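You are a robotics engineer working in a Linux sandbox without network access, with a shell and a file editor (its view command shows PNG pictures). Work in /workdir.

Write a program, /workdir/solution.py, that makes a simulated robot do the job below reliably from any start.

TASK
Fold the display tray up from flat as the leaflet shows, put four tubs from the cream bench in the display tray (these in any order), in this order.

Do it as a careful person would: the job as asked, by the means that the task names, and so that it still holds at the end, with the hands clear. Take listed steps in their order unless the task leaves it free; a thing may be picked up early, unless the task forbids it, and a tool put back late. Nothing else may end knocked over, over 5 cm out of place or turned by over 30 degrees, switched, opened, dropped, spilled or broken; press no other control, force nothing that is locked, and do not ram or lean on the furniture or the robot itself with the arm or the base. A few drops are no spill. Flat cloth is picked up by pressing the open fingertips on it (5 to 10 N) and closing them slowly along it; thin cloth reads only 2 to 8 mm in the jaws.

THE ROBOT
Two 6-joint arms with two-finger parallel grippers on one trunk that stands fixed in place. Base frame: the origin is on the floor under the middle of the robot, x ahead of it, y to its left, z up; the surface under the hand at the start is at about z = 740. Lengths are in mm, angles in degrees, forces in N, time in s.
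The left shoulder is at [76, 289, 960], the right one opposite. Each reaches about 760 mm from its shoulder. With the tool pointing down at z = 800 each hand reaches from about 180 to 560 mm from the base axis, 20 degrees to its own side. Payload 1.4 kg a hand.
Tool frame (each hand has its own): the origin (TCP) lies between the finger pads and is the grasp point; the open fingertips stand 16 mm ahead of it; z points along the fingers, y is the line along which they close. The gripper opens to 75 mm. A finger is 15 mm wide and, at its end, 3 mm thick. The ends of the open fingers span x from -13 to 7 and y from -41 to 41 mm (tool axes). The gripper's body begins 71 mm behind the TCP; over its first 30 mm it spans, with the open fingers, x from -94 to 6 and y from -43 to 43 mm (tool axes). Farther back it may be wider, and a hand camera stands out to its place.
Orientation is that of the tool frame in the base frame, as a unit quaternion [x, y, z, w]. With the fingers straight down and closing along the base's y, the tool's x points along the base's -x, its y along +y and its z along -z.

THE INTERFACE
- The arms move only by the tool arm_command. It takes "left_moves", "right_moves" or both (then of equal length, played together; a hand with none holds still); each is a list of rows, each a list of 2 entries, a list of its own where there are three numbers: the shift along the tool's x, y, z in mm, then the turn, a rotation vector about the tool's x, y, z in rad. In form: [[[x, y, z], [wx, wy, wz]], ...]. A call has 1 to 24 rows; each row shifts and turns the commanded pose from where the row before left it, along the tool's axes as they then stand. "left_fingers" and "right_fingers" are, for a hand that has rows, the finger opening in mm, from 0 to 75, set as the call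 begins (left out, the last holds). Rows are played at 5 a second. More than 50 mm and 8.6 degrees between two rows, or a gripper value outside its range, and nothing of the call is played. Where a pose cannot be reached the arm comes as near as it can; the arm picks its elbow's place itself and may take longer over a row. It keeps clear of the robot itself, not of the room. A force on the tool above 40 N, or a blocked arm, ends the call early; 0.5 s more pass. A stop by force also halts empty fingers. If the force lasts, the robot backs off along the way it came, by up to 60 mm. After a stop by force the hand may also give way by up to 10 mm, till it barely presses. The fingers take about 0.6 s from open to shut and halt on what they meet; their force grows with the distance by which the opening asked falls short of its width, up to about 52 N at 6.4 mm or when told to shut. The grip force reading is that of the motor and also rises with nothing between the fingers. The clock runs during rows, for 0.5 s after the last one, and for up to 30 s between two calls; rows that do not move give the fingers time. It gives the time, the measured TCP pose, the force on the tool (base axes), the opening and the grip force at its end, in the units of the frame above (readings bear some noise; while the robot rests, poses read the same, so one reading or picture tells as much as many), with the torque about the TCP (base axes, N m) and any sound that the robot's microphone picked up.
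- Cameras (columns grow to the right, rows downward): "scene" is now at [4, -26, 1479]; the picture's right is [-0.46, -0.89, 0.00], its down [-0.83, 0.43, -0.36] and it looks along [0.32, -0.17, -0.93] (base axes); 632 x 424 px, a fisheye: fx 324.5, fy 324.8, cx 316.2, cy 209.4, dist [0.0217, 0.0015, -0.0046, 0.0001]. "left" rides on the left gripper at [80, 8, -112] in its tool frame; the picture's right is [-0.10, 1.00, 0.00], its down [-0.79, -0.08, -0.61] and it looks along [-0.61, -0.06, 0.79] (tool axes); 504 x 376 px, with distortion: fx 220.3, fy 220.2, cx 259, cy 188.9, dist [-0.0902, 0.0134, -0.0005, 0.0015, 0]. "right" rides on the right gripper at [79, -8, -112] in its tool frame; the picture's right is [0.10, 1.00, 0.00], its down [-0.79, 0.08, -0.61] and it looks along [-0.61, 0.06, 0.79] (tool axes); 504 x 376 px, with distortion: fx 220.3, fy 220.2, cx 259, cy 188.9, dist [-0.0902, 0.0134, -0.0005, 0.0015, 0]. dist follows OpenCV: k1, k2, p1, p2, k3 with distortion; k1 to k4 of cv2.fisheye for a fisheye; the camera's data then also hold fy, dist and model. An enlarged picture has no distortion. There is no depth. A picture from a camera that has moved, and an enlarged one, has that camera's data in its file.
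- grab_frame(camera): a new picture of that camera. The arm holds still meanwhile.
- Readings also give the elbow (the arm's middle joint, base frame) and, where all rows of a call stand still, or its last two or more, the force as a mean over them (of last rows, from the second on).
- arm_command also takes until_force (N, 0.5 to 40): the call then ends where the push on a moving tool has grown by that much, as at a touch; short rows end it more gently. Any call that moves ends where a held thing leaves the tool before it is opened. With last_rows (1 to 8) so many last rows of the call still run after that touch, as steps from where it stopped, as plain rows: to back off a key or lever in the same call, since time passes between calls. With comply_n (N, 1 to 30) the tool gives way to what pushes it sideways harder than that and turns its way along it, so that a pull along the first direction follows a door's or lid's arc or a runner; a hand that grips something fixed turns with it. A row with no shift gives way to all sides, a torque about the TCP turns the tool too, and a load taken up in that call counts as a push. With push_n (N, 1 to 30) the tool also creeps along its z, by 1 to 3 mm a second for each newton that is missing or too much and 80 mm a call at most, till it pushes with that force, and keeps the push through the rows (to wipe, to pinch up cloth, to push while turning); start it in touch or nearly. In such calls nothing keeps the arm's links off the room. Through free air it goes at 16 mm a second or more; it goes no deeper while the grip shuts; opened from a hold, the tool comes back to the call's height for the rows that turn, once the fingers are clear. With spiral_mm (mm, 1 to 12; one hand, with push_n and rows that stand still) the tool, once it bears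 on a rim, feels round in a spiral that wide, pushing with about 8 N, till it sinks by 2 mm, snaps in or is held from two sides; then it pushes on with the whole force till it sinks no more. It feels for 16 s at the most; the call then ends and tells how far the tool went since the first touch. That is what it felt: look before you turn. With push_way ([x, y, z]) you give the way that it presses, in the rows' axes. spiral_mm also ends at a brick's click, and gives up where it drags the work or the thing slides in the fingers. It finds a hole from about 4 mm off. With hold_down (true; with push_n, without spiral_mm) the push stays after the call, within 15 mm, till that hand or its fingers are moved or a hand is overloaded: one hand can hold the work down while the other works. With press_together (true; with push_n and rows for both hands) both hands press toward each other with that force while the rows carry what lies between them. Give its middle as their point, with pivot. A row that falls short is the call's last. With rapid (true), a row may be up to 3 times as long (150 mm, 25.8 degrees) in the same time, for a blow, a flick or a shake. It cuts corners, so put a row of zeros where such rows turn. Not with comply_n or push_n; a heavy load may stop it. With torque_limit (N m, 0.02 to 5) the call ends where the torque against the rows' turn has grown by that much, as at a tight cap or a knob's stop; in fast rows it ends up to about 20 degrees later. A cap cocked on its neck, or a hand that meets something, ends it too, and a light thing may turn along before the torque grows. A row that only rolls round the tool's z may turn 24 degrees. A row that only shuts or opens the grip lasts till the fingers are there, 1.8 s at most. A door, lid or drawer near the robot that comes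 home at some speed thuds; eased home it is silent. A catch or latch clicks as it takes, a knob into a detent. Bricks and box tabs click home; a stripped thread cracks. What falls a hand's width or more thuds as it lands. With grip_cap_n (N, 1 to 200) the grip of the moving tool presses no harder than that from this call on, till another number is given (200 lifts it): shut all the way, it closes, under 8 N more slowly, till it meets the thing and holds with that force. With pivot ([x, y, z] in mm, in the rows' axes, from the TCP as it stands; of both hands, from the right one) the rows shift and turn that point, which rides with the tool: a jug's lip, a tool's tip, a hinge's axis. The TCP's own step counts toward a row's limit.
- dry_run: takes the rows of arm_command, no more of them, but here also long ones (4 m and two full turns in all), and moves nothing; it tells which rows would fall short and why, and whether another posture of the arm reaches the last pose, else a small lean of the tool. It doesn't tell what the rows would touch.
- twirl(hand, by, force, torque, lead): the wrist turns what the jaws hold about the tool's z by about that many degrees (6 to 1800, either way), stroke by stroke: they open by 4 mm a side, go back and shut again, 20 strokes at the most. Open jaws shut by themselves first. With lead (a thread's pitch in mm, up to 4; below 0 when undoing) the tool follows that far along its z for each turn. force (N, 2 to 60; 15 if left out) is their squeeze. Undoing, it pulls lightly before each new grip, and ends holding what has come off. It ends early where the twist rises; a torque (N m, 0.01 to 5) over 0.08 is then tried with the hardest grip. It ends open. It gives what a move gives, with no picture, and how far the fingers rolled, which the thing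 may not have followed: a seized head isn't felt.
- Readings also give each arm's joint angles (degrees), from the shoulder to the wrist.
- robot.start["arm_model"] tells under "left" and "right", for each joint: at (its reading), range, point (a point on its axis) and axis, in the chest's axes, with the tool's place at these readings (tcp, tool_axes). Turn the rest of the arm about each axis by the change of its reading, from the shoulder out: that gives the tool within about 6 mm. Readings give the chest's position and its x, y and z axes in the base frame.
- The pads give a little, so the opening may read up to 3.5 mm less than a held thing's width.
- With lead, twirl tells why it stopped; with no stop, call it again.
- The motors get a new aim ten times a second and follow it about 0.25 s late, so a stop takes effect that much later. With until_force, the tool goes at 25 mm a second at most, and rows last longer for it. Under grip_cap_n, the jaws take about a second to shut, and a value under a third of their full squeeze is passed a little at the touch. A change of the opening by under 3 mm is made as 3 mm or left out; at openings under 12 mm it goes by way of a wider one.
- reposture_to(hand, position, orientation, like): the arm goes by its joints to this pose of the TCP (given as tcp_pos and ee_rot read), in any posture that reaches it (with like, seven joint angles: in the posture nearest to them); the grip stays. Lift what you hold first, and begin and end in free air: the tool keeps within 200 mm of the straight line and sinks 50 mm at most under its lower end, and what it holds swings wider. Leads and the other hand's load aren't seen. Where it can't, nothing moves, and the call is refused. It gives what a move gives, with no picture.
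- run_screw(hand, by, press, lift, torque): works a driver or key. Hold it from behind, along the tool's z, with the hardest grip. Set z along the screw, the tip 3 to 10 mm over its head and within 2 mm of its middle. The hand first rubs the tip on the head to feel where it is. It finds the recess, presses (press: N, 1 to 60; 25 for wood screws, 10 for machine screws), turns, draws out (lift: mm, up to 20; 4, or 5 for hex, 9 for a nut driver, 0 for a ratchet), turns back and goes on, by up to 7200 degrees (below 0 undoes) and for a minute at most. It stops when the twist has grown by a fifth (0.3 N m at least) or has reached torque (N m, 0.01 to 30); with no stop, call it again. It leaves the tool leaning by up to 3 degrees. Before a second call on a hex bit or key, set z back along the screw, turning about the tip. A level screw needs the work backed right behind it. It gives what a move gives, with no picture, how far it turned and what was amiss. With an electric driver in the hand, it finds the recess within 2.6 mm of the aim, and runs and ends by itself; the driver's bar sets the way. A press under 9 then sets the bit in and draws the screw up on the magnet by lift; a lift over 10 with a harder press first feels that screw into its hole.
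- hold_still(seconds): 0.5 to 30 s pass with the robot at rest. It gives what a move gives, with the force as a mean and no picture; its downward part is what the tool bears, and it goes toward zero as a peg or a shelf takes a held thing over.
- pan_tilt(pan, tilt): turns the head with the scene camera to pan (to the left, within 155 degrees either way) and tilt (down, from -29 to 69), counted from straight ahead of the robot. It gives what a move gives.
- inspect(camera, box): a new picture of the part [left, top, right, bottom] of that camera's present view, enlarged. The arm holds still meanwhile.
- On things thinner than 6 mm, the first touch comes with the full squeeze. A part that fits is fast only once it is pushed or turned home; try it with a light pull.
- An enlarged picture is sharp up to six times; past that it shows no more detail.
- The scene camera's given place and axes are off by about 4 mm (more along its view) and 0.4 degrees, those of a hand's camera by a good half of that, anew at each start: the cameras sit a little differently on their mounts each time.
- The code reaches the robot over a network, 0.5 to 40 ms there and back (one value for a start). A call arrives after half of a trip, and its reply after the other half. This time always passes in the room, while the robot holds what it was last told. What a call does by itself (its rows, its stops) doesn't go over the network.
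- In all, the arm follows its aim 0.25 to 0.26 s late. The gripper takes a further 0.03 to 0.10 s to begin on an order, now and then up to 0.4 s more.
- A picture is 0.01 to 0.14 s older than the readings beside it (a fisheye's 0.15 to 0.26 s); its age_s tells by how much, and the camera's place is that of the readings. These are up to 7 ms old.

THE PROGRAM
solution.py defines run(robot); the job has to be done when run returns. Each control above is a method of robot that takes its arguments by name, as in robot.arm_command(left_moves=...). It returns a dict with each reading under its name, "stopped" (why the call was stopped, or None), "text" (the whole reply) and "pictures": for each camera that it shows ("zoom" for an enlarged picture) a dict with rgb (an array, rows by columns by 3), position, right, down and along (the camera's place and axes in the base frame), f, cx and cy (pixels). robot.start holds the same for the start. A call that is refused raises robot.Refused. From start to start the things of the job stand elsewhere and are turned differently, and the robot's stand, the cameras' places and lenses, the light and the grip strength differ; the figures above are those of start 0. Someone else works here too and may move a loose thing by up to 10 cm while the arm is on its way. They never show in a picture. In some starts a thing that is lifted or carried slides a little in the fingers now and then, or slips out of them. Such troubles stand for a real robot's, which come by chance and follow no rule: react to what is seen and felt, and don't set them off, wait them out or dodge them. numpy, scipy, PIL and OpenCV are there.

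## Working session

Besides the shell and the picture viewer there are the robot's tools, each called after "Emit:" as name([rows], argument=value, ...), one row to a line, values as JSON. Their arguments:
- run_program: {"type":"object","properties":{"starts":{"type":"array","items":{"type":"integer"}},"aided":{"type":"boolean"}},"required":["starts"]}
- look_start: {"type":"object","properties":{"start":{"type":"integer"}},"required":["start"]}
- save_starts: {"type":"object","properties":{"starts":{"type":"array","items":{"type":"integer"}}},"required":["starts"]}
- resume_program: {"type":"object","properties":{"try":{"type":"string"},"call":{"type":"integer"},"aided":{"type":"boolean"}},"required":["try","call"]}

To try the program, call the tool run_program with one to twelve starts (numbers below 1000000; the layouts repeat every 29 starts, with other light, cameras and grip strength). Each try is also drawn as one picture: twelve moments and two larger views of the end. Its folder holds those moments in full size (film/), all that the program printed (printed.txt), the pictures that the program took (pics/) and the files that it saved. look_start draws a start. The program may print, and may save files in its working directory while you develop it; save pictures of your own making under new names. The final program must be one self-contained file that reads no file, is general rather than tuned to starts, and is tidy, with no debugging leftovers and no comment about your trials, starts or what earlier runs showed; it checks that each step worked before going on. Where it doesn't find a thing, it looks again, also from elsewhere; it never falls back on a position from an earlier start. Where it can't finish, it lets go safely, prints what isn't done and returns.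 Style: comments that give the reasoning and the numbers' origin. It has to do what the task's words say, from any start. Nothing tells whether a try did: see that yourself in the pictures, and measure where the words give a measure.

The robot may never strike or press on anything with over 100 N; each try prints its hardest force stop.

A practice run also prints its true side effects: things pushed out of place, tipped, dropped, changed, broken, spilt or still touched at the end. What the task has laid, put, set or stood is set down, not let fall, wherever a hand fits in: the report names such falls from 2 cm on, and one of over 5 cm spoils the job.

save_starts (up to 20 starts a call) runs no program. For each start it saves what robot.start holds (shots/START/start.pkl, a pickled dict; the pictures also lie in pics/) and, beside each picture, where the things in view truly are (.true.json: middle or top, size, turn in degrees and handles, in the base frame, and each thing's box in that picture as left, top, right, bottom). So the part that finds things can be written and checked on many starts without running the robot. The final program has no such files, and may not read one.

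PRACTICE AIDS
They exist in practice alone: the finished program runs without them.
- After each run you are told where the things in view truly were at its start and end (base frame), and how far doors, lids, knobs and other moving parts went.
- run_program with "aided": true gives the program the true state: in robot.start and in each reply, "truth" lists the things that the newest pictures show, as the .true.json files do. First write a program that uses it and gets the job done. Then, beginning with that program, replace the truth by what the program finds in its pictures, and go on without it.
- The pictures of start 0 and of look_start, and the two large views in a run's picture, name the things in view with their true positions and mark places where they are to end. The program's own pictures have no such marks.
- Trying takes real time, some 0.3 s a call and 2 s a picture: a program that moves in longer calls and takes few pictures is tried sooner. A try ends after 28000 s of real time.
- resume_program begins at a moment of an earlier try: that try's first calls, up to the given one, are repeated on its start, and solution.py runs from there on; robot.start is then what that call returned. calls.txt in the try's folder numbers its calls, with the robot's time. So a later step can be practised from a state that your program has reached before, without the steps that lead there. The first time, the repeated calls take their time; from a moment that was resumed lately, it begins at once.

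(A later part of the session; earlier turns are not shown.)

Emit:
run_program(starts=[40036,40038,40039,40040,40041,40042,40043,40044,40045,40046,40047,40061])

```text
start 40036: the program ran to its end; ended at 591 s after 371 calls; force stops 0; side effects: none; picture: runs/103_start40036/film.png
truly, at the start (base frame, mm): display tray middle [449.0, 111.0, 741.0], turned -131.0 degrees; tub middle [423.0, -136.0, 780.0], turned -86.0 degrees; display tray inside top [452.0, 109.0, 743.0], turned -131.0 degrees; tub middle [281.0, 324.0, 780.0], turned -67.0 degrees; tub middle [293.0, -137.0, 780.0], turned -87.0 degrees; tub middle [502.0, 355.0, 780.0], turned -97.0 degrees; display tray right inner wall middle [341.0, -15.0, 741.0], turned to 0.0 degrees (shut 90.0, open 0.0); display tray right wall top middle [358.0, 5.0, 741.0], turned to 0.0 degrees (shut 90.0, open 0.0); display tray right front ear middle [291.0, 87.0, 741.0], turned to 0.0 degrees (shut 90.0, open 0.0); display tray right outer wall middle [376.0, 26.0, 741.0], turned to 0.0 degrees (shut 90.0, open 0.0); display tray right back ear middle [449.0, -49.0, 741.0], turned to 0.0 degrees (shut 90.0, open 0.0); display tray front wall middle [369.0, 180.0, 741.0], turned to 0.0 degrees (shut 90.0, open 0.0); display tray left front ear middle [449.0, 272.0, 741.0], turned to 0.0 degrees (shut 90.0, open 0.0); display tray back wall middle [530.0, 43.0, 741.0], turned to 0.0 degrees (shut 90.0, open 0.0); display tray left outer wall middle [523.0, 197.0, 741.0], turned to 0.0 degrees (shut 90.0, open 0.0); display tray left wall top middle [540.0, 218.0, 741.0], turned to 0.0 degrees (shut 90.0, open 0.0)
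truly, at the end (base frame, mm): display tray middle [429.0, 49.0, 741.0], turned -89.0 degrees; tub middle [461.0, 11.0, 783.0], turned -73.0 degrees; display tray inside top [433.0, 49.0, 743.0], turned -89.0 degrees; tub middle [392.0, 84.0, 783.0], turned -66.0 degrees; tub middle [392.0, 14.0, 783.0], turned -105.0 degrees; tub middle [459.0, 78.0, 783.0], turned -99.0 degrees; display tray left front ear middle [382.0, 133.0, 765.0], turned to 89.7 degrees (shut 90.0, open 0.0); display tray left wall top middle [427.0, 134.0, 789.0], turned to 93.3 degrees (shut 90.0, open 0.0); display tray left outer wall middle [427.0, 138.0, 766.0], turned to 89.4 degrees (shut 90.0, open 0.0); display tray left inner wall middle [427.0, 131.0, 766.0], turned to 85.9 degrees (shut 90.0, open 0.0)
truly, parts that move: display tray right inner wall turns from 90 (shut) to 0 (open) degrees: 0 at the start, 0 to 111.3 on the way, 87.1 at the end; display tray right wall top turns from 90 (shut) to 0 (open) degrees: 0 at the start, 0 to 99.3 on the way, 92.1 at the end; display tray right front ear turns from 90 (shut) to 0 (open) degrees: 0 at the start, -78.9 to 157.2 on the way, 89.7 at the end; display tray right outer wall turns from 90 (shut) to 0 (open) degrees: 0 at the start, 0 to 92.6 on the way, 89.4 at the end; display tray right back ear turns from 90 (shut) to 0 (open) degrees: 0 at the start, -78.2 to 159.4 on the way, 89.6 at the end; display tray front wall turns from 90 (shut) to 0 (open) degrees: 0 at the start, -0.1 to 161.3 on the way, 89.3 at the end; display tray left front ear turns from 90 (shut) to 0 (open) degrees: 0 at the start, -78.9 to 161 on the way, 89.7 at the end; display tray back wall turns from 90 (shut) to 0 (open) degrees: 0 at the start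, -0.1 to 161 on the way, 89.3 at the end
Done: the tray is folded and locked, and the four tubs stand in it.

start 40038: the program ran to its end; ended at 628 s after 408 calls; force stops 1, the hardest at 40 N; side effects: none; picture: runs/103_start40038/film.png
truly, at the start (base frame, mm): display tray middle [467.0, 12.0, 741.0], turned -103.0 degrees; tub middle [565.0, 298.0, 780.0], turned -96.0 degrees; display tray inside top [471.0, 12.0, 743.0], turned -103.0 degrees; tub middle [604.0, -266.0, 780.0], turned -122.0 degrees; tub middle [442.0, 319.0, 780.0], turned -96.0 degrees; tub middle [415.0, -240.0, 780.0], turned -80.0 degrees; display tray right front ear middle [339.0, -83.0, 741.0], turned to 0.0 degrees (shut 90.0, open 0.0); display tray front wall middle [364.0, 36.0, 741.0], turned to 0.0 degrees (shut 90.0, open 0.0); display tray right outer wall middle [443.0, -97.0, 741.0], turned to 0.0 degrees (shut 90.0, open 0.0); display tray right wall top middle [437.0, -124.0, 741.0], turned to 0.0 degrees (shut 90.0, open 0.0); display tray right inner wall middle [431.0, -150.0, 741.0], turned to 0.0 degrees (shut 90.0, open 0.0); display tray right back ear middle [542.0, -129.0, 741.0], turned to 0.0 degrees (shut 90.0, open 0.0); display tray left front ear middle [392.0, 154.0, 741.0], turned to 0.0 degrees (shut 90.0, open 0.0); display tray back wall middle [570.0, -11.0, 741.0], turned to 0.0 degrees (shut 90.0, open 0.0); display tray left outer wall middle [492.0, 122.0, 741.0], turned to 0.0 degrees (shut 90.0, open 0.0); display tray left wall top middle [498.0, 149.0, 741.0], turned to 0.0 degrees (shut 90.0, open 0.0)
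truly, at the end (base frame, mm): display tray middle [447.0, -14.0, 741.0], turned -89.0 degrees; tub middle [474.0, 18.0, 783.0], turned -53.0 degrees; display tray inside top [451.0, -13.0, 743.0], turned -89.0 degrees; tub middle [406.0, -44.0, 783.0], turned -121.0 degrees; tub middle [410.0, 21.0, 783.0], turned -107.0 degrees; tub middle [473.0, -52.0, 783.0], turned -96.0 degrees; display tray left front ear middle [400.0, 71.0, 765.0], turned to 89.7 degrees (shut 90.0, open 0.0); display tray right front ear middle [404.0, -100.0, 765.0], turned to 89.7 degrees (shut 90.0, open 0.0); display tray left wall top middle [445.0, 72.0, 790.0], turned to 90.2 degrees (shut 90.0, open 0.0)
truly, parts that move: display tray right front ear turns from 90 (shut) to 0 (open) degrees: 0 at the start, -75.4 to 160.8 on the way, 89.7 at the end; display tray front wall turns from 90 (shut) to 0 (open) degrees: 0 at the start, -0.1 to 160.5 on the way, 89.3 at the end; display tray right outer wall turns from 90 (shut) to 0 (open) degrees: 0 at the start, 0 to 92.7 on the way, 89.4 at the end; display tray right wall top turns from 90 (shut) to 0 (open) degrees: 0 at the start, -0.2 to 99.7 on the way, 90.2 at the end; display tray right inner wall turns from 90 (shut) to 0 (open) degrees: 0 at the start, 0 to 112.1 on the way, 89 at the end; display tray right back ear turns from 90 (shut) to 0 (open) degrees: 0 at the start, -78.5 to 158.4 on the way, 89.6 at the end; display tray left front ear turns from 90 (shut) to 0 (open) degrees: 0 at the start, -75.4 to 162.2 on the way, 89.7 at the end; display tray back wall turns from 90 (shut) to 0 (open) degrees: 0 at the start, -0.1 to 161.2 on the way, 89.3 at the end
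fold_side was interrupted: stopped in row 4 (left hand): the force on the tool passed its limit at 40 N (the readings are from after the stop); the commanded pose is now the measured one
Done: the tray is folded and locked, and the four tubs stand in it.

start 40039: the program ran to its end; ended at 610 s after 382 calls; force stops 0; side effects: none; picture: runs/103_start40039/film.png
truly, at the start (base frame, mm): display tray middle [493.0, 40.0, 741.0], turned 27.0 degrees; tub middle [480.0, 333.0, 780.0], turned -84.0 degrees; display tray inside top [492.0, 44.0, 743.0], turned 27.0 degrees; tub middle [497.0, -309.0, 780.0], turned -120.0 degrees; tub middle [502.0, -178.0, 780.0], turned -120.0 degrees; tub middle [449.0, 216.0, 780.0], turned -63.0 degrees; display tray left back ear middle [338.0, 79.0, 741.0], turned to 0.0 degrees (shut 90.0, open 0.0); display tray back wall middle [446.0, 135.0, 741.0], turned to 0.0 degrees (shut 90.0, open 0.0); display tray left outer wall middle [393.0, -10.0, 741.0], turned to 0.0 degrees (shut 90.0, open 0.0); display tray right back ear middle [555.0, 188.0, 741.0], turned to 0.0 degrees (shut 90.0, open 0.0); display tray left wall top middle [369.0, -23.0, 741.0], turned to 0.0 degrees (shut 90.0, open 0.0); display tray left inner wall middle [344.0, -35.0, 741.0], turned to 0.0 degrees (shut 90.0, open 0.0); display tray right outer wall middle [594.0, 91.0, 741.0], turned to 0.0 degrees (shut 90.0, open 0.0); display tray right wall top middle [618.0, 103.0, 741.0], turned to 0.0 degrees (shut 90.0, open 0.0); display tray right inner wall middle [642.0, 116.0, 741.0], turned to 0.0 degrees (shut 90.0, open 0.0); display tray left front ear middle [432.0, -107.0, 741.0], turned to 0.0 degrees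 (shut 90.0, open 0.0)
truly, at the end (base frame, mm): display tray middle [450.0, -9.0, 741.0], turned 93.0 degrees; tub middle [409.0, -43.0, 783.0], turned -76.0 degrees; display tray inside top [446.0, -9.0, 743.0], turned 93.0 degrees; tub middle [480.0, -43.0, 783.0], turned -94.0 degrees; tub middle [411.0, 27.0, 783.0], turned -96.0 degrees; tub middle [476.0, 25.0, 783.0], turned -70.0 degrees; display tray left back ear middle [409.0, -96.0, 765.0], turned to 89.7 degrees (shut 90.0, open 0.0); display tray left wall top middle [454.0, -94.0, 789.0], turned to 93.3 degrees (shut 90.0, open 0.0); display tray right back ear middle [401.0, 74.0, 765.0], turned to 89.7 degrees (shut 90.0, open 0.0); display tray left outer wall middle [454.0, -97.0, 766.0], turned to 89.4 degrees (shut 90.0, open 0.0)
truly, parts that move: display tray left back ear turns from 90 (shut) to 0 (open) degrees: 0 at the start, -78.9 to 160.3 on the way, 89.7 at the end; display tray back wall turns from 90 (shut) to 0 (open) degrees: 0 at the start, -0.1 to 161.2 on the way, 89.3 at the end; display tray left outer wall turns from 90 (shut) to 0 (open) degrees: 0 at the start, 0 to 92.6 on the way, 89.4 at the end; display tray right back ear turns from 90 (shut) to 0 (open) degrees: 0 at the start, -78.9 to 164.7 on the way, 89.7 at the end; display tray left wall top turns from 90 (shut) to 0 (open) degrees: 0 at the start, 0 to 99.2 on the way, 93.3 at the end; display tray left inner wall turns from 90 (shut) to 0 (open) degrees: 0 at the start, 0 to 111.6 on the way, 85.8 at the end; display tray right outer wall turns from 90 (shut) to 0 (open) degrees: 0 at the start, 0 to 90.5 on the way, 89.4 at the end; display tray right wall top turns from 90 (shut) to 0 (open) degrees: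 0 at the start, 0 to 99.9 on the way, 93.5 at the end
Done: the tray is folded and locked, and the four tubs stand in it.

start 40040: the program ran to its end; ended at 523 s after 338 calls; force stops 0; side effects: none; picture: runs/103_start40040/film.png
truly, at the start (base frame, mm): display tray middle [421.0, 42.0, 741.0], turned -62.0 degrees; tub middle [384.0, 345.0, 780.0], turned -132.0 degrees; display tray inside top [425.0, 44.0, 743.0], turned -62.0 degrees; tub middle [257.0, -255.0, 780.0], turned -92.0 degrees; tub middle [299.0, 269.0, 780.0], turned -64.0 degrees; tub middle [453.0, -345.0, 780.0], turned -52.0 degrees; display tray right front ear middle [386.0, -114.0, 741.0], turned to 0.0 degrees (shut 90.0, open 0.0); display tray front wall middle [328.0, -7.0, 741.0], turned to 0.0 degrees (shut 90.0, open 0.0); display tray left inner wall middle [343.0, 189.0, 741.0], turned to 0.0 degrees (shut 90.0, open 0.0); display tray left front ear middle [272.0, 101.0, 741.0], turned to 0.0 degrees (shut 90.0, open 0.0); display tray left wall top middle [356.0, 166.0, 741.0], turned to 0.0 degrees (shut 90.0, open 0.0); display tray left outer wall middle [368.0, 141.0, 741.0], turned to 0.0 degrees (shut 90.0, open 0.0); display tray right outer wall middle [474.0, -57.0, 741.0], turned to 0.0 degrees (shut 90.0, open 0.0); display tray right wall top middle [486.0, -82.0, 741.0], turned to 0.0 degrees (shut 90.0, open 0.0); display tray right inner wall middle [499.0, -105.0, 741.0], turned to 0.0 degrees (shut 90.0, open 0.0); display tray left back ear middle [456.0, 198.0, 741.0], turned to 0.0 degrees (shut 90.0, open 0.0)
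truly, at the end (base frame, mm): display tray middle [432.0, -6.0, 741.0], turned 92.0 degrees; tub middle [397.0, -38.0, 783.0], turned -83.0 degrees; display tray inside top [428.0, -6.0, 743.0], turned 92.0 degrees; tub middle [468.0, -44.0, 783.0], turned -133.0 degrees; tub middle [462.0, 26.0, 783.0], turned 5.0 degrees; tub middle [395.0, 30.0, 783.0], turned -149.0 degrees; display tray left back ear middle [389.0, -93.0, 765.0], turned to 89.7 degrees (shut 90.0, open 0.0); display tray right back ear middle [384.0, 78.0, 765.0], turned to 89.7 degrees (shut 90.0, open 0.0); display tray left wall top middle [434.0, -91.0, 789.0], turned to 93.4 degrees (shut 90.0, open 0.0); display tray right wall top middle [429.0, 79.0, 789.0], turned to 90.8 degrees (shut 90.0, open 0.0); display tray left outer wall middle [434.0, -95.0, 766.0], turned to 89.4 degrees (shut 90.0, open 0.0)
truly, parts that move: display tray right front ear turns from 90 (shut) to 0 (open) degrees: 0 at the start, -78.2 to 172 on the way, 89.7 at the end; display tray front wall turns from 90 (shut) to 0 (open) degrees: 0 at the start, -0.1 to 161.1 on the way, 89.3 at the end; display tray left inner wall turns from 90 (shut) to 0 (open) degrees: 0 at the start, 0 to 110.4 on the way, 85.7 at the end; display tray left front ear turns from 90 (shut) to 0 (open) degrees: 0 at the start, -78.2 to 161.4 on the way, 89.6 at the end; display tray left wall top turns from 90 (shut) to 0 (open) degrees: 0 at the start, 0 to 99.4 on the way, 93.4 at the end; display tray left outer wall turns from 90 (shut) to 0 (open) degrees: 0 at the start, 0 to 92.6 on the way, 89.4 at the end; display tray right outer wall turns from 90 (shut) to 0 (open) degrees: 0 at the start, -0.3 to 90.6 on the way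, 89.4 at the end; display tray right wall top turns from 90 (shut) to 0 (open) degrees: 0 at the start, -0.6 to 99.8 on the way, 90.8 at the end
Done: the tray is folded and locked, and the four tubs stand in it.

start 40041: the program ran to its end; ended at 613 s after 395 calls; force stops 0; side effects: none; picture: runs/103_start40041/film.png
truly, at the start (base frame, mm): display tray middle [504.0, -61.0, 741.0], turned -83.0 degrees; tub middle [464.0, -385.0, 780.0], turned -84.0 degrees; display tray inside top [508.0, -61.0, 743.0], turned -83.0 degrees; tub middle [454.0, 218.0, 780.0], turned -65.0 degrees; tub middle [401.0, -294.0, 780.0], turned -75.0 degrees; tub middle [358.0, 219.0, 780.0], turned -92.0 degrees; display tray right front ear middle [414.0, -194.0, 741.0], turned to 0.0 degrees (shut 90.0, open 0.0); display tray left front ear middle [386.0, 48.0, 741.0], turned to 0.0 degrees (shut 90.0, open 0.0); display tray front wall middle [399.0, -73.0, 741.0], turned to 0.0 degrees (shut 90.0, open 0.0); display tray right outer wall middle [516.0, -173.0, 741.0], turned to 0.0 degrees (shut 90.0, open 0.0); display tray left inner wall middle [485.0, 105.0, 741.0], turned to 0.0 degrees (shut 90.0, open 0.0); display tray left wall top middle [488.0, 78.0, 741.0], turned to 0.0 degrees (shut 90.0, open 0.0); display tray right wall top middle [520.0, -200.0, 741.0], turned to 0.0 degrees (shut 90.0, open 0.0); display tray left outer wall middle [491.0, 51.0, 741.0], turned to 0.0 degrees (shut 90.0, open 0.0); display tray right inner wall middle [523.0, -227.0, 741.0], turned to 0.0 degrees (shut 90.0, open 0.0); display tray right back ear middle [621.0, -170.0, 741.0], turned to 0.0 degrees (shut 90.0, open 0.0)
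truly, at the end (base frame, mm): display tray middle [450.0, -16.0, 742.0], turned 90.0 degrees; tub middle [413.0, -53.0, 783.0], turned -53.0 degrees; display tray inside top [446.0, -16.0, 743.0], turned 90.0 degrees; tub middle [482.0, 28.0, 783.0], turned -128.0 degrees; tub middle [412.0, 21.0, 783.0], turned -87.0 degrees; tub middle [485.0, -57.0, 783.0], turned -43.0 degrees; display tray left back ear middle [405.0, -101.0, 765.0], turned to 89.7 degrees (shut 90.0, open 0.0); display tray right back ear middle [404.0, 69.0, 765.0], turned to 89.7 degrees (shut 90.0, open 0.0); display tray left wall top middle [450.0, -101.0, 789.0], turned to 91.2 degrees (shut 90.0, open 0.0); display tray right wall top middle [449.0, 69.0, 789.0], turned to 95.0 degrees (shut 90.0, open 0.0); display tray left outer wall middle [451.0, -104.0, 766.0], turned to 89.4 degrees (shut 90.0, open 0.0)
truly, parts that move: display tray right front ear turns from 90 (shut) to 0 (open) degrees: 0 at the start, -77.9 to 172 on the way, 89.7 at the end; display tray left front ear turns from 90 (shut) to 0 (open) degrees: 0 at the start, -77.9 to 161.3 on the way, 89.6 at the end; display tray front wall turns from 90 (shut) to 0 (open) degrees: 0 at the start, -0.2 to 161 on the way, 89.3 at the end; display tray right outer wall turns from 90 (shut) to 0 (open) degrees: 0 at the start, 0 to 90.6 on the way, 89.4 at the end; display tray left inner wall turns from 90 (shut) to 0 (open) degrees: 0 at the start, 0 to 111.6 on the way, 87.9 at the end; display tray left wall top turns from 90 (shut) to 0 (open) degrees: 0 at the start, -0.1 to 99.3 on the way, 91.2 at the end; display tray right wall top turns from 90 (shut) to 0 (open) degrees: 0 at the start, -0.8 to 100 on the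 way, 95 at the end; display tray left outer wall turns from 90 (shut) to 0 (open) degrees: 0 at the start, 0 to 92.2 on the way, 89.4 at the end
fold_end was interrupted: the edge of the card does not come up
Done: the tray is folded and locked, and the four tubs stand in it.

start 40042: the program ran to its end; ended at 556 s after 352 calls; force stops 0; side effects: none; picture: runs/103_start40042/film.png
truly, at the start (base frame, mm): display tray middle [503.0, 55.0, 741.0], turned -106.0 degrees; tub middle [391.0, 382.0, 780.0], turned -65.0 degrees; display tray inside top [507.0, 54.0, 743.0], turned -106.0 degrees; tub middle [328.0, 222.0, 780.0], turned -98.0 degrees; tub middle [353.0, -188.0, 780.0], turned -78.0 degrees; tub middle [531.0, -198.0, 780.0], turned -85.0 degrees; display tray left front ear middle [437.0, 201.0, 741.0], turned to 0.0 degrees (shut 90.0, open 0.0); display tray front wall middle [401.0, 85.0, 741.0], turned to 0.0 degrees (shut 90.0, open 0.0); display tray left outer wall middle [534.0, 163.0, 741.0], turned to 0.0 degrees (shut 90.0, open 0.0); display tray left wall top middle [542.0, 189.0, 741.0], turned to 0.0 degrees (shut 90.0, open 0.0); display tray left inner wall middle [550.0, 215.0, 741.0], turned to 0.0 degrees (shut 90.0, open 0.0); display tray right front ear middle [369.0, -32.0, 741.0], turned to 0.0 degrees (shut 90.0, open 0.0); display tray right outer wall middle [471.0, -53.0, 741.0], turned to 0.0 degrees (shut 90.0, open 0.0); display tray left back ear middle [637.0, 143.0, 741.0], turned to 0.0 degrees (shut 90.0, open 0.0); display tray right wall top middle [464.0, -79.0, 741.0], turned to 0.0 degrees (shut 90.0, open 0.0); display tray back wall middle [604.0, 26.0, 741.0], turned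 to 0.0 degrees (shut 90.0, open 0.0)
truly, at the end (base frame, mm): display tray middle [430.0, -12.0, 741.0], turned -89.0 degrees; tub middle [392.0, 24.0, 783.0], turned -91.0 degrees; display tray inside top [434.0, -12.0, 743.0], turned -89.0 degrees; tub middle [462.0, -51.0, 783.0], turned -67.0 degrees; tub middle [463.0, 20.0, 783.0], turned -50.0 degrees; tub middle [392.0, -46.0, 783.0], turned -107.0 degrees; display tray right front ear middle [386.0, -98.0, 765.0], turned to 89.7 degrees (shut 90.0, open 0.0); display tray right wall top middle [432.0, -97.0, 790.0], turned to 90.3 degrees (shut 90.0, open 0.0); display tray left front ear middle [384.0, 73.0, 765.0], turned to 89.7 degrees (shut 90.0, open 0.0); display tray right outer wall middle [432.0, -100.0, 766.0], turned to 89.4 degrees (shut 90.0, open 0.0); display tray left wall top middle [429.0, 73.0, 789.0], turned to 93.3 degrees (shut 90.0, open 0.0)
truly, parts that move: display tray left front ear turns from 90 (shut) to 0 (open) degrees: 0 at the start, -78.7 to 163.4 on the way, 89.7 at the end; display tray front wall turns from 90 (shut) to 0 (open) degrees: 0 at the start, -0.1 to 161.3 on the way, 89.3 at the end; display tray left outer wall turns from 90 (shut) to 0 (open) degrees: 0 at the start, 0 to 90.5 on the way, 89.4 at the end; display tray left wall top turns from 90 (shut) to 0 (open) degrees: 0 at the start, 0 to 99.9 on the way, 93.3 at the end; display tray left inner wall turns from 90 (shut) to 0 (open) degrees: 0 at the start, 0 to 110.1 on the way, 85.9 at the end; display tray right front ear turns from 90 (shut) to 0 (open) degrees: 0 at the start, -78.9 to 159.8 on the way, 89.7 at the end; display tray right outer wall turns from 90 (shut) to 0 (open)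 degrees: 0 at the start, 0 to 92.5 on the way, 89.4 at the end; display tray left back ear turns from 90 (shut) to 0 (open) degrees: 0 at the start, -78.6 to 167.1 on the way, 89.7 at the end
Done: the tray is folded and locked, and the four tubs stand in it.

start 40043: the program ran to its end; ended at 576 s after 373 calls; force stops 0; side effects: none; picture: runs/103_start40043/film.png
truly, at the start (base frame, mm): display tray middle [445.0, -43.0, 741.0], turned 117.0 degrees; tub middle [373.0, 314.0, 780.0], turned -72.0 degrees; display tray inside top [441.0, -45.0, 743.0], turned 117.0 degrees; tub middle [371.0, -327.0, 780.0], turned -101.0 degrees; tub middle [573.0, 258.0, 780.0], turned -125.0 degrees; tub middle [516.0, -294.0, 780.0], turned -53.0 degrees; display tray right inner wall middle [368.0, 105.0, 741.0], turned to 0.0 degrees (shut 90.0, open 0.0); display tray left back ear middle [408.0, -199.0, 741.0], turned to 0.0 degrees (shut 90.0, open 0.0); display tray right wall top middle [381.0, 81.0, 741.0], turned to 0.0 degrees (shut 90.0, open 0.0); display tray back wall middle [351.0, -92.0, 741.0], turned to 0.0 degrees (shut 90.0, open 0.0); display tray right outer wall middle [393.0, 57.0, 741.0], turned to 0.0 degrees (shut 90.0, open 0.0); display tray right back ear middle [296.0, 17.0, 741.0], turned to 0.0 degrees (shut 90.0, open 0.0); display tray left outer wall middle [497.0, -143.0, 741.0], turned to 0.0 degrees (shut 90.0, open 0.0); display tray left wall top middle [509.0, -168.0, 741.0], turned to 0.0 degrees (shut 90.0, open 0.0); display tray right front ear middle [482.0, 113.0, 741.0], turned to 0.0 degrees (shut 90.0, open 0.0); display tray left inner wall middle [521.0, -191.0, 741.0], turned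 to 0.0 degrees (shut 90.0, open 0.0)
truly, at the end (base frame, mm): display tray middle [442.0, -2.0, 741.0], turned -88.0 degrees; tub middle [476.0, -40.0, 783.0], turned -2.0 degrees; display tray inside top [446.0, -2.0, 743.0], turned -88.0 degrees; tub middle [402.0, 33.0, 783.0], turned -129.0 degrees; tub middle [404.0, -35.0, 783.0], turned -99.0 degrees; tub middle [476.0, 31.0, 783.0], turned -50.0 degrees; display tray right front ear middle [399.0, -89.0, 765.0], turned to 89.7 degrees (shut 90.0, open 0.0); display tray right wall top middle [444.0, -87.0, 789.0], turned to 91.7 degrees (shut 90.0, open 0.0); display tray left front ear middle [394.0, 82.0, 765.0], turned to 89.7 degrees (shut 90.0, open 0.0)
truly, parts that move: display tray right inner wall turns from 90 (shut) to 0 (open) degrees: 0 at the start, 0 to 110.4 on the way, 87.4 at the end; display tray left back ear turns from 90 (shut) to 0 (open) degrees: 0 at the start, -78.2 to 165.9 on the way, 89.7 at the end; display tray right wall top turns from 90 (shut) to 0 (open) degrees: 0 at the start, 0 to 99.8 on the way, 91.7 at the end; display tray back wall turns from 90 (shut) to 0 (open) degrees: 0 at the start, -0.1 to 161.1 on the way, 89.3 at the end; display tray right outer wall turns from 90 (shut) to 0 (open) degrees: 0 at the start, 0 to 92.5 on the way, 89.4 at the end; display tray right back ear turns from 90 (shut) to 0 (open) degrees: 0 at the start, -78.2 to 160.2 on the way, 89.6 at the end; display tray left outer wall turns from 90 (shut) to 0 (open) degrees: 0 at the start, 0 to 90.5 on the way, 89.4 at the end; display tray left wall top turns from 90 (shut) to 0 (open) degrees: 0 at the start, -1 to 99.9 on the way, 91.5 at the end
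Done: the tray is folded and locked, and the four tubs stand in it.

start 40044: the program ran to its end; ended at 582 s after 378 calls; force stops 0; side effects: none; picture: runs/103_start40044/film.png
truly, at the start (base frame, mm): display tray middle [403.0, 10.0, 741.0], turned -101.0 degrees; tub middle [495.0, 258.0, 780.0], turned -127.0 degrees; display tray inside top [407.0, 9.0, 743.0], turned -101.0 degrees; tub middle [494.0, -277.0, 780.0], turned -63.0 degrees; tub middle [329.0, 260.0, 780.0], turned -120.0 degrees; tub middle [326.0, -283.0, 780.0], turned -83.0 degrees; display tray right inner wall middle [370.0, -153.0, 741.0], turned to 0.0 degrees (shut 90.0, open 0.0); display tray left front ear middle [325.0, 150.0, 741.0], turned to 0.0 degrees (shut 90.0, open 0.0); display tray right wall top middle [375.0, -127.0, 741.0], turned to 0.0 degrees (shut 90.0, open 0.0); display tray right outer wall middle [381.0, -100.0, 741.0], turned to 0.0 degrees (shut 90.0, open 0.0); display tray front wall middle [299.0, 31.0, 741.0], turned to 0.0 degrees (shut 90.0, open 0.0); display tray right front ear middle [277.0, -88.0, 741.0], turned to 0.0 degrees (shut 90.0, open 0.0); display tray left outer wall middle [425.0, 120.0, 741.0], turned to 0.0 degrees (shut 90.0, open 0.0); display tray left wall top middle [431.0, 147.0, 741.0], turned to 0.0 degrees (shut 90.0, open 0.0); display tray right back ear middle [481.0, -130.0, 741.0], turned to 0.0 degrees (shut 90.0, open 0.0); display tray left inner wall middle [436.0, 173.0, 741.0], turned to 0.0 degrees (shut 90.0, open 0.0)
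truly, at the end (base frame, mm): display tray middle [433.0, -14.0, 741.0], turned -89.0 degrees; tub middle [395.0, -46.0, 783.0], turned -139.0 degrees; display tray inside top [437.0, -14.0, 743.0], turned -89.0 degrees; tub middle [397.0, 23.0, 783.0], turned -143.0 degrees; tub middle [464.0, -52.0, 783.0], turned -35.0 degrees; tub middle [465.0, 18.0, 783.0], turned -39.0 degrees; display tray right front ear middle [389.0, -100.0, 765.0], turned to 89.7 degrees (shut 90.0, open 0.0); display tray left front ear middle [386.0, 70.0, 765.0], turned to 89.7 degrees (shut 90.0, open 0.0); display tray right wall top middle [434.0, -100.0, 790.0], turned to 89.7 degrees (shut 90.0, open 0.0); display tray left wall top middle [431.0, 71.0, 789.0], turned to 92.6 degrees (shut 90.0, open 0.0); display tray right outer wall middle [434.0, -103.0, 766.0], turned to 89.4 degrees (shut 90.0, open 0.0)
truly, parts that move: display tray right inner wall turns from 90 (shut) to 0 (open) degrees: 0 at the start, 0 to 110.6 on the way, 89.5 at the end; display tray left front ear turns from 90 (shut) to 0 (open) degrees: 0 at the start, -77.7 to 163.8 on the way, 89.7 at the end; display tray right wall top turns from 90 (shut) to 0 (open) degrees: 0 at the start, 0 to 99.8 on the way, 89.7 at the end; display tray right outer wall turns from 90 (shut) to 0 (open) degrees: 0 at the start, 0 to 92.6 on the way, 89.4 at the end; display tray front wall turns from 90 (shut) to 0 (open) degrees: 0 at the start, -0.1 to 161.1 on the way, 89.3 at the end; display tray right front ear turns from 90 (shut) to 0 (open) degrees: 0 at the start, -78.2 to 161.2 on the way, 89.7 at the end; display tray left outer wall turns from 90 (shut) to 0 (open) degrees: 0 at the start, 0 to 90.6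 on the way, 89.4 at the end; display tray left wall top turns from 90 (shut) to 0 (open) degrees: 0 at the start, -1.2 to 99.9 on the way, 92.6 at the end
Done: the tray is folded and locked, and the four tubs stand in it.

start 40045: the program ran to its end; ended at 548 s after 345 calls; force stops 0; side effects: none; picture: runs/103_start40045/film.png
truly, at the start (base frame, mm): display tray middle [438.0, 89.0, 741.0], turned 129.0 degrees; tub middle [315.0, 339.0, 780.0], turned -85.0 degrees; display tray inside top [435.0, 87.0, 743.0], turned 129.0 degrees; tub middle [387.0, -214.0, 780.0], turned -84.0 degrees; tub middle [489.0, -302.0, 780.0], turned -123.0 degrees; tub middle [547.0, 288.0, 780.0], turned -133.0 degrees; display tray right wall top middle [350.0, 198.0, 741.0], turned to 0.0 degrees (shut 90.0, open 0.0); display tray right inner wall middle [334.0, 219.0, 741.0], turned to 0.0 degrees (shut 90.0, open 0.0); display tray right outer wall middle [367.0, 177.0, 741.0], turned to 0.0 degrees (shut 90.0, open 0.0); display tray right back ear middle [280.0, 119.0, 741.0], turned to 0.0 degrees (shut 90.0, open 0.0); display tray back wall middle [355.0, 23.0, 741.0], turned to 0.0 degrees (shut 90.0, open 0.0); display tray right front ear middle [443.0, 249.0, 741.0], turned to 0.0 degrees (shut 90.0, open 0.0); display tray left back ear middle [432.0, -71.0, 741.0], turned to 0.0 degrees (shut 90.0, open 0.0); display tray front wall middle [520.0, 155.0, 741.0], turned to 0.0 degrees (shut 90.0, open 0.0); display tray left outer wall middle [508.0, 1.0, 741.0], turned to 0.0 degrees (shut 90.0, open 0.0); display tray left wall top middle [525.0, -20.0, 741.0], turned to 0.0 degrees (shut 90.0, open 0.0)
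truly, at the end (base frame, mm): display tray middle [431.0, -6.0, 741.0], turned -87.0 degrees; tub middle [392.0, -39.0, 783.0], turned -157.0 degrees; display tray inside top [435.0, -5.0, 743.0], turned -87.0 degrees; tub middle [460.0, 27.0, 783.0], turned -49.0 degrees; tub middle [465.0, -40.0, 783.0], turned -151.0 degrees; tub middle [395.0, 31.0, 783.0], turned -103.0 degrees; display tray right front ear middle [390.0, -93.0, 765.0], turned to 89.7 degrees (shut 90.0, open 0.0); display tray right wall top middle [435.0, -91.0, 790.0], turned to 89.5 degrees (shut 90.0, open 0.0); display tray left front ear middle [382.0, 77.0, 765.0], turned to 89.7 degrees (shut 90.0, open 0.0); display tray right outer wall middle [435.0, -94.0, 766.0], turned to 89.4 degrees (shut 90.0, open 0.0)
truly, parts that move: display tray right wall top turns from 90 (shut) to 0 (open) degrees: 0 at the start, 0 to 99.7 on the way, 89.5 at the end; display tray right inner wall turns from 90 (shut) to 0 (open) degrees: 0 at the start, 0 to 112.2 on the way, 89.6 at the end; display tray right outer wall turns from 90 (shut) to 0 (open) degrees: 0 at the start, 0 to 93 on the way, 89.4 at the end; display tray right back ear turns from 90 (shut) to 0 (open) degrees: 0 at the start, -78 to 158.5 on the way, 89.6 at the end; display tray back wall turns from 90 (shut) to 0 (open) degrees: 0 at the start, -0.1 to 161 on the way, 89.3 at the end; display tray right front ear turns from 90 (shut) to 0 (open) degrees: 0 at the start, -78.1 to 160.4 on the way, 89.7 at the end; display tray left back ear turns from 90 (shut) to 0 (open) degrees: 0 at the start, -78 to 166.8 on the way, 89.7 at the end; display tray front wall turns from 90 (shut) to 0 (open) degrees: 0 at the start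, -0.1 to 161 on the way, 89.3 at the end
Done: the tray is folded and locked, and the four tubs stand in it.

start 40046: the program ran to its end; ended at 569 s after 359 calls; force stops 0; side effects: none; picture: runs/103_start40046/film.png
truly, at the start (base frame, mm): display tray middle [445.0, -42.0, 741.0], turned -52.0 degrees; tub middle [501.0, -373.0, 780.0], turned -97.0 degrees; display tray inside top [448.0, -40.0, 743.0], turned -52.0 degrees; tub middle [360.0, 208.0, 780.0], turned -113.0 degrees; tub middle [402.0, -282.0, 780.0], turned -127.0 degrees; tub middle [366.0, 294.0, 780.0], turned -100.0 degrees; display tray front wall middle [362.0, -108.0, 741.0], turned to 0.0 degrees (shut 90.0, open 0.0); display tray right front ear middle [439.0, -202.0, 741.0], turned to 0.0 degrees (shut 90.0, open 0.0); display tray left front ear middle [288.0, -12.0, 741.0], turned to 0.0 degrees (shut 90.0, open 0.0); display tray left inner wall middle [341.0, 88.0, 741.0], turned to 0.0 degrees (shut 90.0, open 0.0); display tray left wall top middle [358.0, 67.0, 741.0], turned to 0.0 degrees (shut 90.0, open 0.0); display tray left outer wall middle [375.0, 46.0, 741.0], turned to 0.0 degrees (shut 90.0, open 0.0); display tray right outer wall middle [515.0, -130.0, 741.0], turned to 0.0 degrees (shut 90.0, open 0.0); display tray right wall top middle [532.0, -152.0, 741.0], turned to 0.0 degrees (shut 90.0, open 0.0); display tray right inner wall middle [549.0, -173.0, 741.0], turned to 0.0 degrees (shut 90.0, open 0.0); display tray left back ear middle [451.0, 118.0, 741.0], turned to 0.0 degrees (shut 90.0, open 0.0)
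truly, at the end (base frame, mm): display tray middle [429.0, -9.0, 741.0], turned 92.0 degrees; tub middle [466.0, -48.0, 783.0], turned -161.0 degrees; display tray inside top [425.0, -9.0, 743.0], turned 92.0 degrees; tub middle [388.0, 26.0, 783.0], turned -86.0 degrees; tub middle [392.0, -43.0, 783.0], turned -125.0 degrees; tub middle [461.0, 23.0, 783.0], turned -39.0 degrees; display tray left back ear middle [387.0, -96.0, 765.0], turned to 89.7 degrees (shut 90.0, open 0.0); display tray left wall top middle [433.0, -94.0, 789.0], turned to 91.1 degrees (shut 90.0, open 0.0); display tray left outer wall middle [433.0, -98.0, 766.0], turned to 89.4 degrees (shut 90.0, open 0.0); display tray right back ear middle [381.0, 74.0, 765.0], turned to 89.7 degrees (shut 90.0, open 0.0)
truly, parts that move: display tray front wall turns from 90 (shut) to 0 (open) degrees: 0 at the start, -0.1 to 161.1 on the way, 89.3 at the end; display tray right front ear turns from 90 (shut) to 0 (open) degrees: 0 at the start, -78.2 to 164 on the way, 89.7 at the end; display tray left front ear turns from 90 (shut) to 0 (open) degrees: 0 at the start, -78.2 to 161.5 on the way, 89.6 at the end; display tray left inner wall turns from 90 (shut) to 0 (open) degrees: 0 at the start, 0 to 112.9 on the way, 88.1 at the end; display tray left wall top turns from 90 (shut) to 0 (open) degrees: 0 at the start, 0 to 99.1 on the way, 91.1 at the end; display tray left outer wall turns from 90 (shut) to 0 (open) degrees: 0 at the start, 0 to 92.3 on the way, 89.4 at the end; display tray right outer wall turns from 90 (shut) to 0 (open) degrees: 0 at the start, 0 to 90.5 on the way, 89.4 at the end; display tray right wall top turns from 90 (shut) to 0 (open) degrees: 0 at the start,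 -0.9 to 99.9 on the way, 94.5 at the end
Done: the tray is folded and locked, and the four tubs stand in it.

start 40047: the program ran to its end; ended at 592 s after 385 calls; force stops 1, the hardest at 40 N; side effects: none; picture: runs/103_start40047/film.png
truly, at the start (base frame, mm): display tray middle [419.0, 18.0, 741.0], turned -115.0 degrees; tub middle [465.0, 268.0, 780.0], turned -114.0 degrees; display tray inside top [422.0, 16.0, 743.0], turned -115.0 degrees; tub middle [282.0, 250.0, 780.0], turned -101.0 degrees; tub middle [456.0, -306.0, 780.0], turned -77.0 degrees; tub middle [305.0, -270.0, 780.0], turned -100.0 degrees; display tray front wall middle [323.0, 62.0, 741.0], turned to 0.0 degrees (shut 90.0, open 0.0); display tray left front ear middle [375.0, 172.0, 741.0], turned to 0.0 degrees (shut 90.0, open 0.0); display tray right front ear middle [273.0, -49.0, 741.0], turned to 0.0 degrees (shut 90.0, open 0.0); display tray right inner wall middle [349.0, -134.0, 741.0], turned to 0.0 degrees (shut 90.0, open 0.0); display tray right wall top middle [360.0, -109.0, 741.0], turned to 0.0 degrees (shut 90.0, open 0.0); display tray left outer wall middle [466.0, 120.0, 741.0], turned to 0.0 degrees (shut 90.0, open 0.0); display tray right outer wall middle [371.0, -84.0, 741.0], turned to 0.0 degrees (shut 90.0, open 0.0); display tray left wall top middle [477.0, 145.0, 741.0], turned to 0.0 degrees (shut 90.0, open 0.0); display tray left inner wall middle [488.0, 169.0, 741.0], turned to 0.0 degrees (shut 90.0, open 0.0); display tray right back ear middle [462.0, -136.0, 741.0], turned to 0.0 degrees (shut 90.0, open 0.0)
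truly, at the end (base frame, mm): display tray middle [430.0, -22.0, 741.0], turned -88.0 degrees; tub middle [392.0, 11.0, 783.0], turned -133.0 degrees; display tray inside top [434.0, -22.0, 743.0], turned -88.0 degrees; tub middle [394.0, -54.0, 783.0], turned -113.0 degrees; tub middle [458.0, 9.0, 783.0], turned -61.0 degrees; tub middle [464.0, -59.0, 783.0], turned -48.0 degrees; display tray right front ear middle [388.0, -109.0, 765.0], turned to 89.7 degrees (shut 90.0, open 0.0); display tray right wall top middle [433.0, -108.0, 789.0], turned to 91.8 degrees (shut 90.0, open 0.0); display tray right outer wall middle [433.0, -111.0, 766.0], turned to 89.4 degrees (shut 90.0, open 0.0); display tray right inner wall middle [433.0, -104.0, 766.0], turned to 87.4 degrees (shut 90.0, open 0.0)
truly, parts that move: display tray front wall turns from 90 (shut) to 0 (open) degrees: 0 at the start, -0.1 to 161.2 on the way, 89.3 at the end; display tray left front ear turns from 90 (shut) to 0 (open) degrees: 0 at the start, -78.6 to 160.8 on the way, 89.7 at the end; display tray right front ear turns from 90 (shut) to 0 (open) degrees: 0 at the start, -78.6 to 159.3 on the way, 89.7 at the end; display tray right inner wall turns from 90 (shut) to 0 (open) degrees: 0 at the start, 0 to 113.1 on the way, 87.4 at the end; display tray right wall top turns from 90 (shut) to 0 (open) degrees: 0 at the start, 0 to 99.7 on the way, 91.8 at the end; display tray left outer wall turns from 90 (shut) to 0 (open) degrees: 0 at the start, 0 to 90.5 on the way, 89.4 at the end; display tray right outer wall turns from 90 (shut) to 0 (open) degrees: 0 at the start, 0 to 92.6 on the way, 89.4 at the end; display tray left wall top turns from 90 (shut) to 0 (open) degrees: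 0 at the start, 0 to 99.8 on the way, 90.9 at the end
fold_end was interrupted: stopped in row 3 (left hand): the force on the tool passed its limit at 40 N (the readings are from after the stop); the commanded pose is now the measured one
Done: the tray is folded and locked, and the four tubs stand in it.

start 40061: the program ran to its end; ended at 595 s after 363 calls; force stops 0; side effects: none; picture: runs/103_start40061/film.png
truly, at the start (base frame, mm): display tray middle [518.0, 43.0, 741.0], turned 71.0 degrees; tub middle [495.0, -245.0, 780.0], turned -111.0 degrees; display tray inside top [514.0, 44.0, 743.0], turned 71.0 degrees; tub middle [591.0, -223.0, 780.0], turned -115.0 degrees; tub middle [418.0, 356.0, 780.0], turned -115.0 degrees; tub middle [535.0, 342.0, 780.0], turned -84.0 degrees; display tray left back ear middle [380.0, -39.0, 741.0], turned to 0.0 degrees (shut 90.0, open 0.0); display tray back wall middle [418.0, 76.0, 741.0], turned to 0.0 degrees (shut 90.0, open 0.0); display tray left inner wall middle [465.0, -115.0, 741.0], turned to 0.0 degrees (shut 90.0, open 0.0); display tray left wall top middle [473.0, -90.0, 741.0], turned to 0.0 degrees (shut 90.0, open 0.0); display tray right back ear middle [458.0, 191.0, 741.0], turned to 0.0 degrees (shut 90.0, open 0.0); display tray left outer wall middle [482.0, -64.0, 741.0], turned to 0.0 degrees (shut 90.0, open 0.0); display tray right outer wall middle [554.0, 149.0, 741.0], turned to 0.0 degrees (shut 90.0, open 0.0); display tray left front ear middle [578.0, -106.0, 741.0], turned to 0.0 degrees (shut 90.0, open 0.0); display tray right wall top middle [562.0, 175.0, 741.0], turned to 0.0 degrees (shut 90.0, open 0.0); display tray right inner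 wall middle [571.0, 201.0, 741.0], turned to 0.0 degrees (shut 90.0, open 0.0)
truly, at the end (base frame, mm): display tray middle [482.0, -5.0, 741.0], turned 92.0 degrees; tub middle [510.0, -44.0, 783.0], turned -94.0 degrees; display tray inside top [478.0, -6.0, 743.0], turned 92.0 degrees; tub middle [439.0, -44.0, 783.0], turned -142.0 degrees; tub middle [512.0, 38.0, 783.0], turned -170.0 degrees; tub middle [443.0, 31.0, 783.0], turned -107.0 degrees; display tray left back ear middle [439.0, -92.0, 765.0], turned to 89.7 degrees (shut 90.0, open 0.0)
truly, parts that move: display tray left back ear turns from 90 (shut) to 0 (open) degrees: 0 at the start, -78.2 to 159.7 on the way, 89.7 at the end; display tray back wall turns from 90 (shut) to 0 (open) degrees: 0 at the start, -0.1 to 161 on the way, 89.4 at the end; display tray left inner wall turns from 90 (shut) to 0 (open) degrees: 0 at the start, 0 to 111.8 on the way, 87.2 at the end; display tray left wall top turns from 90 (shut) to 0 (open) degrees: 0 at the start, 0 to 99.3 on the way, 91.9 at the end; display tray right back ear turns from 90 (shut) to 0 (open) degrees: 0 at the start, -78.2 to 156 on the way, 89.7 at the end; display tray left outer wall turns from 90 (shut) to 0 (open) degrees: 0 at the start, -0.1 to 92.2 on the way, 89.4 at the end; display tray right outer wall turns from 90 (shut) to 0 (open) degrees: 0 at the start, 0 to 90.5 on the way, 89.4 at the end; display tray left front ear turns from 90 (shut) to 0 (open) degrees: 0 at the start, -77.2 to 160.4 on the way, 89.6 at the end
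Done: the tray is folded and locked, and the four tubs stand in it.
```

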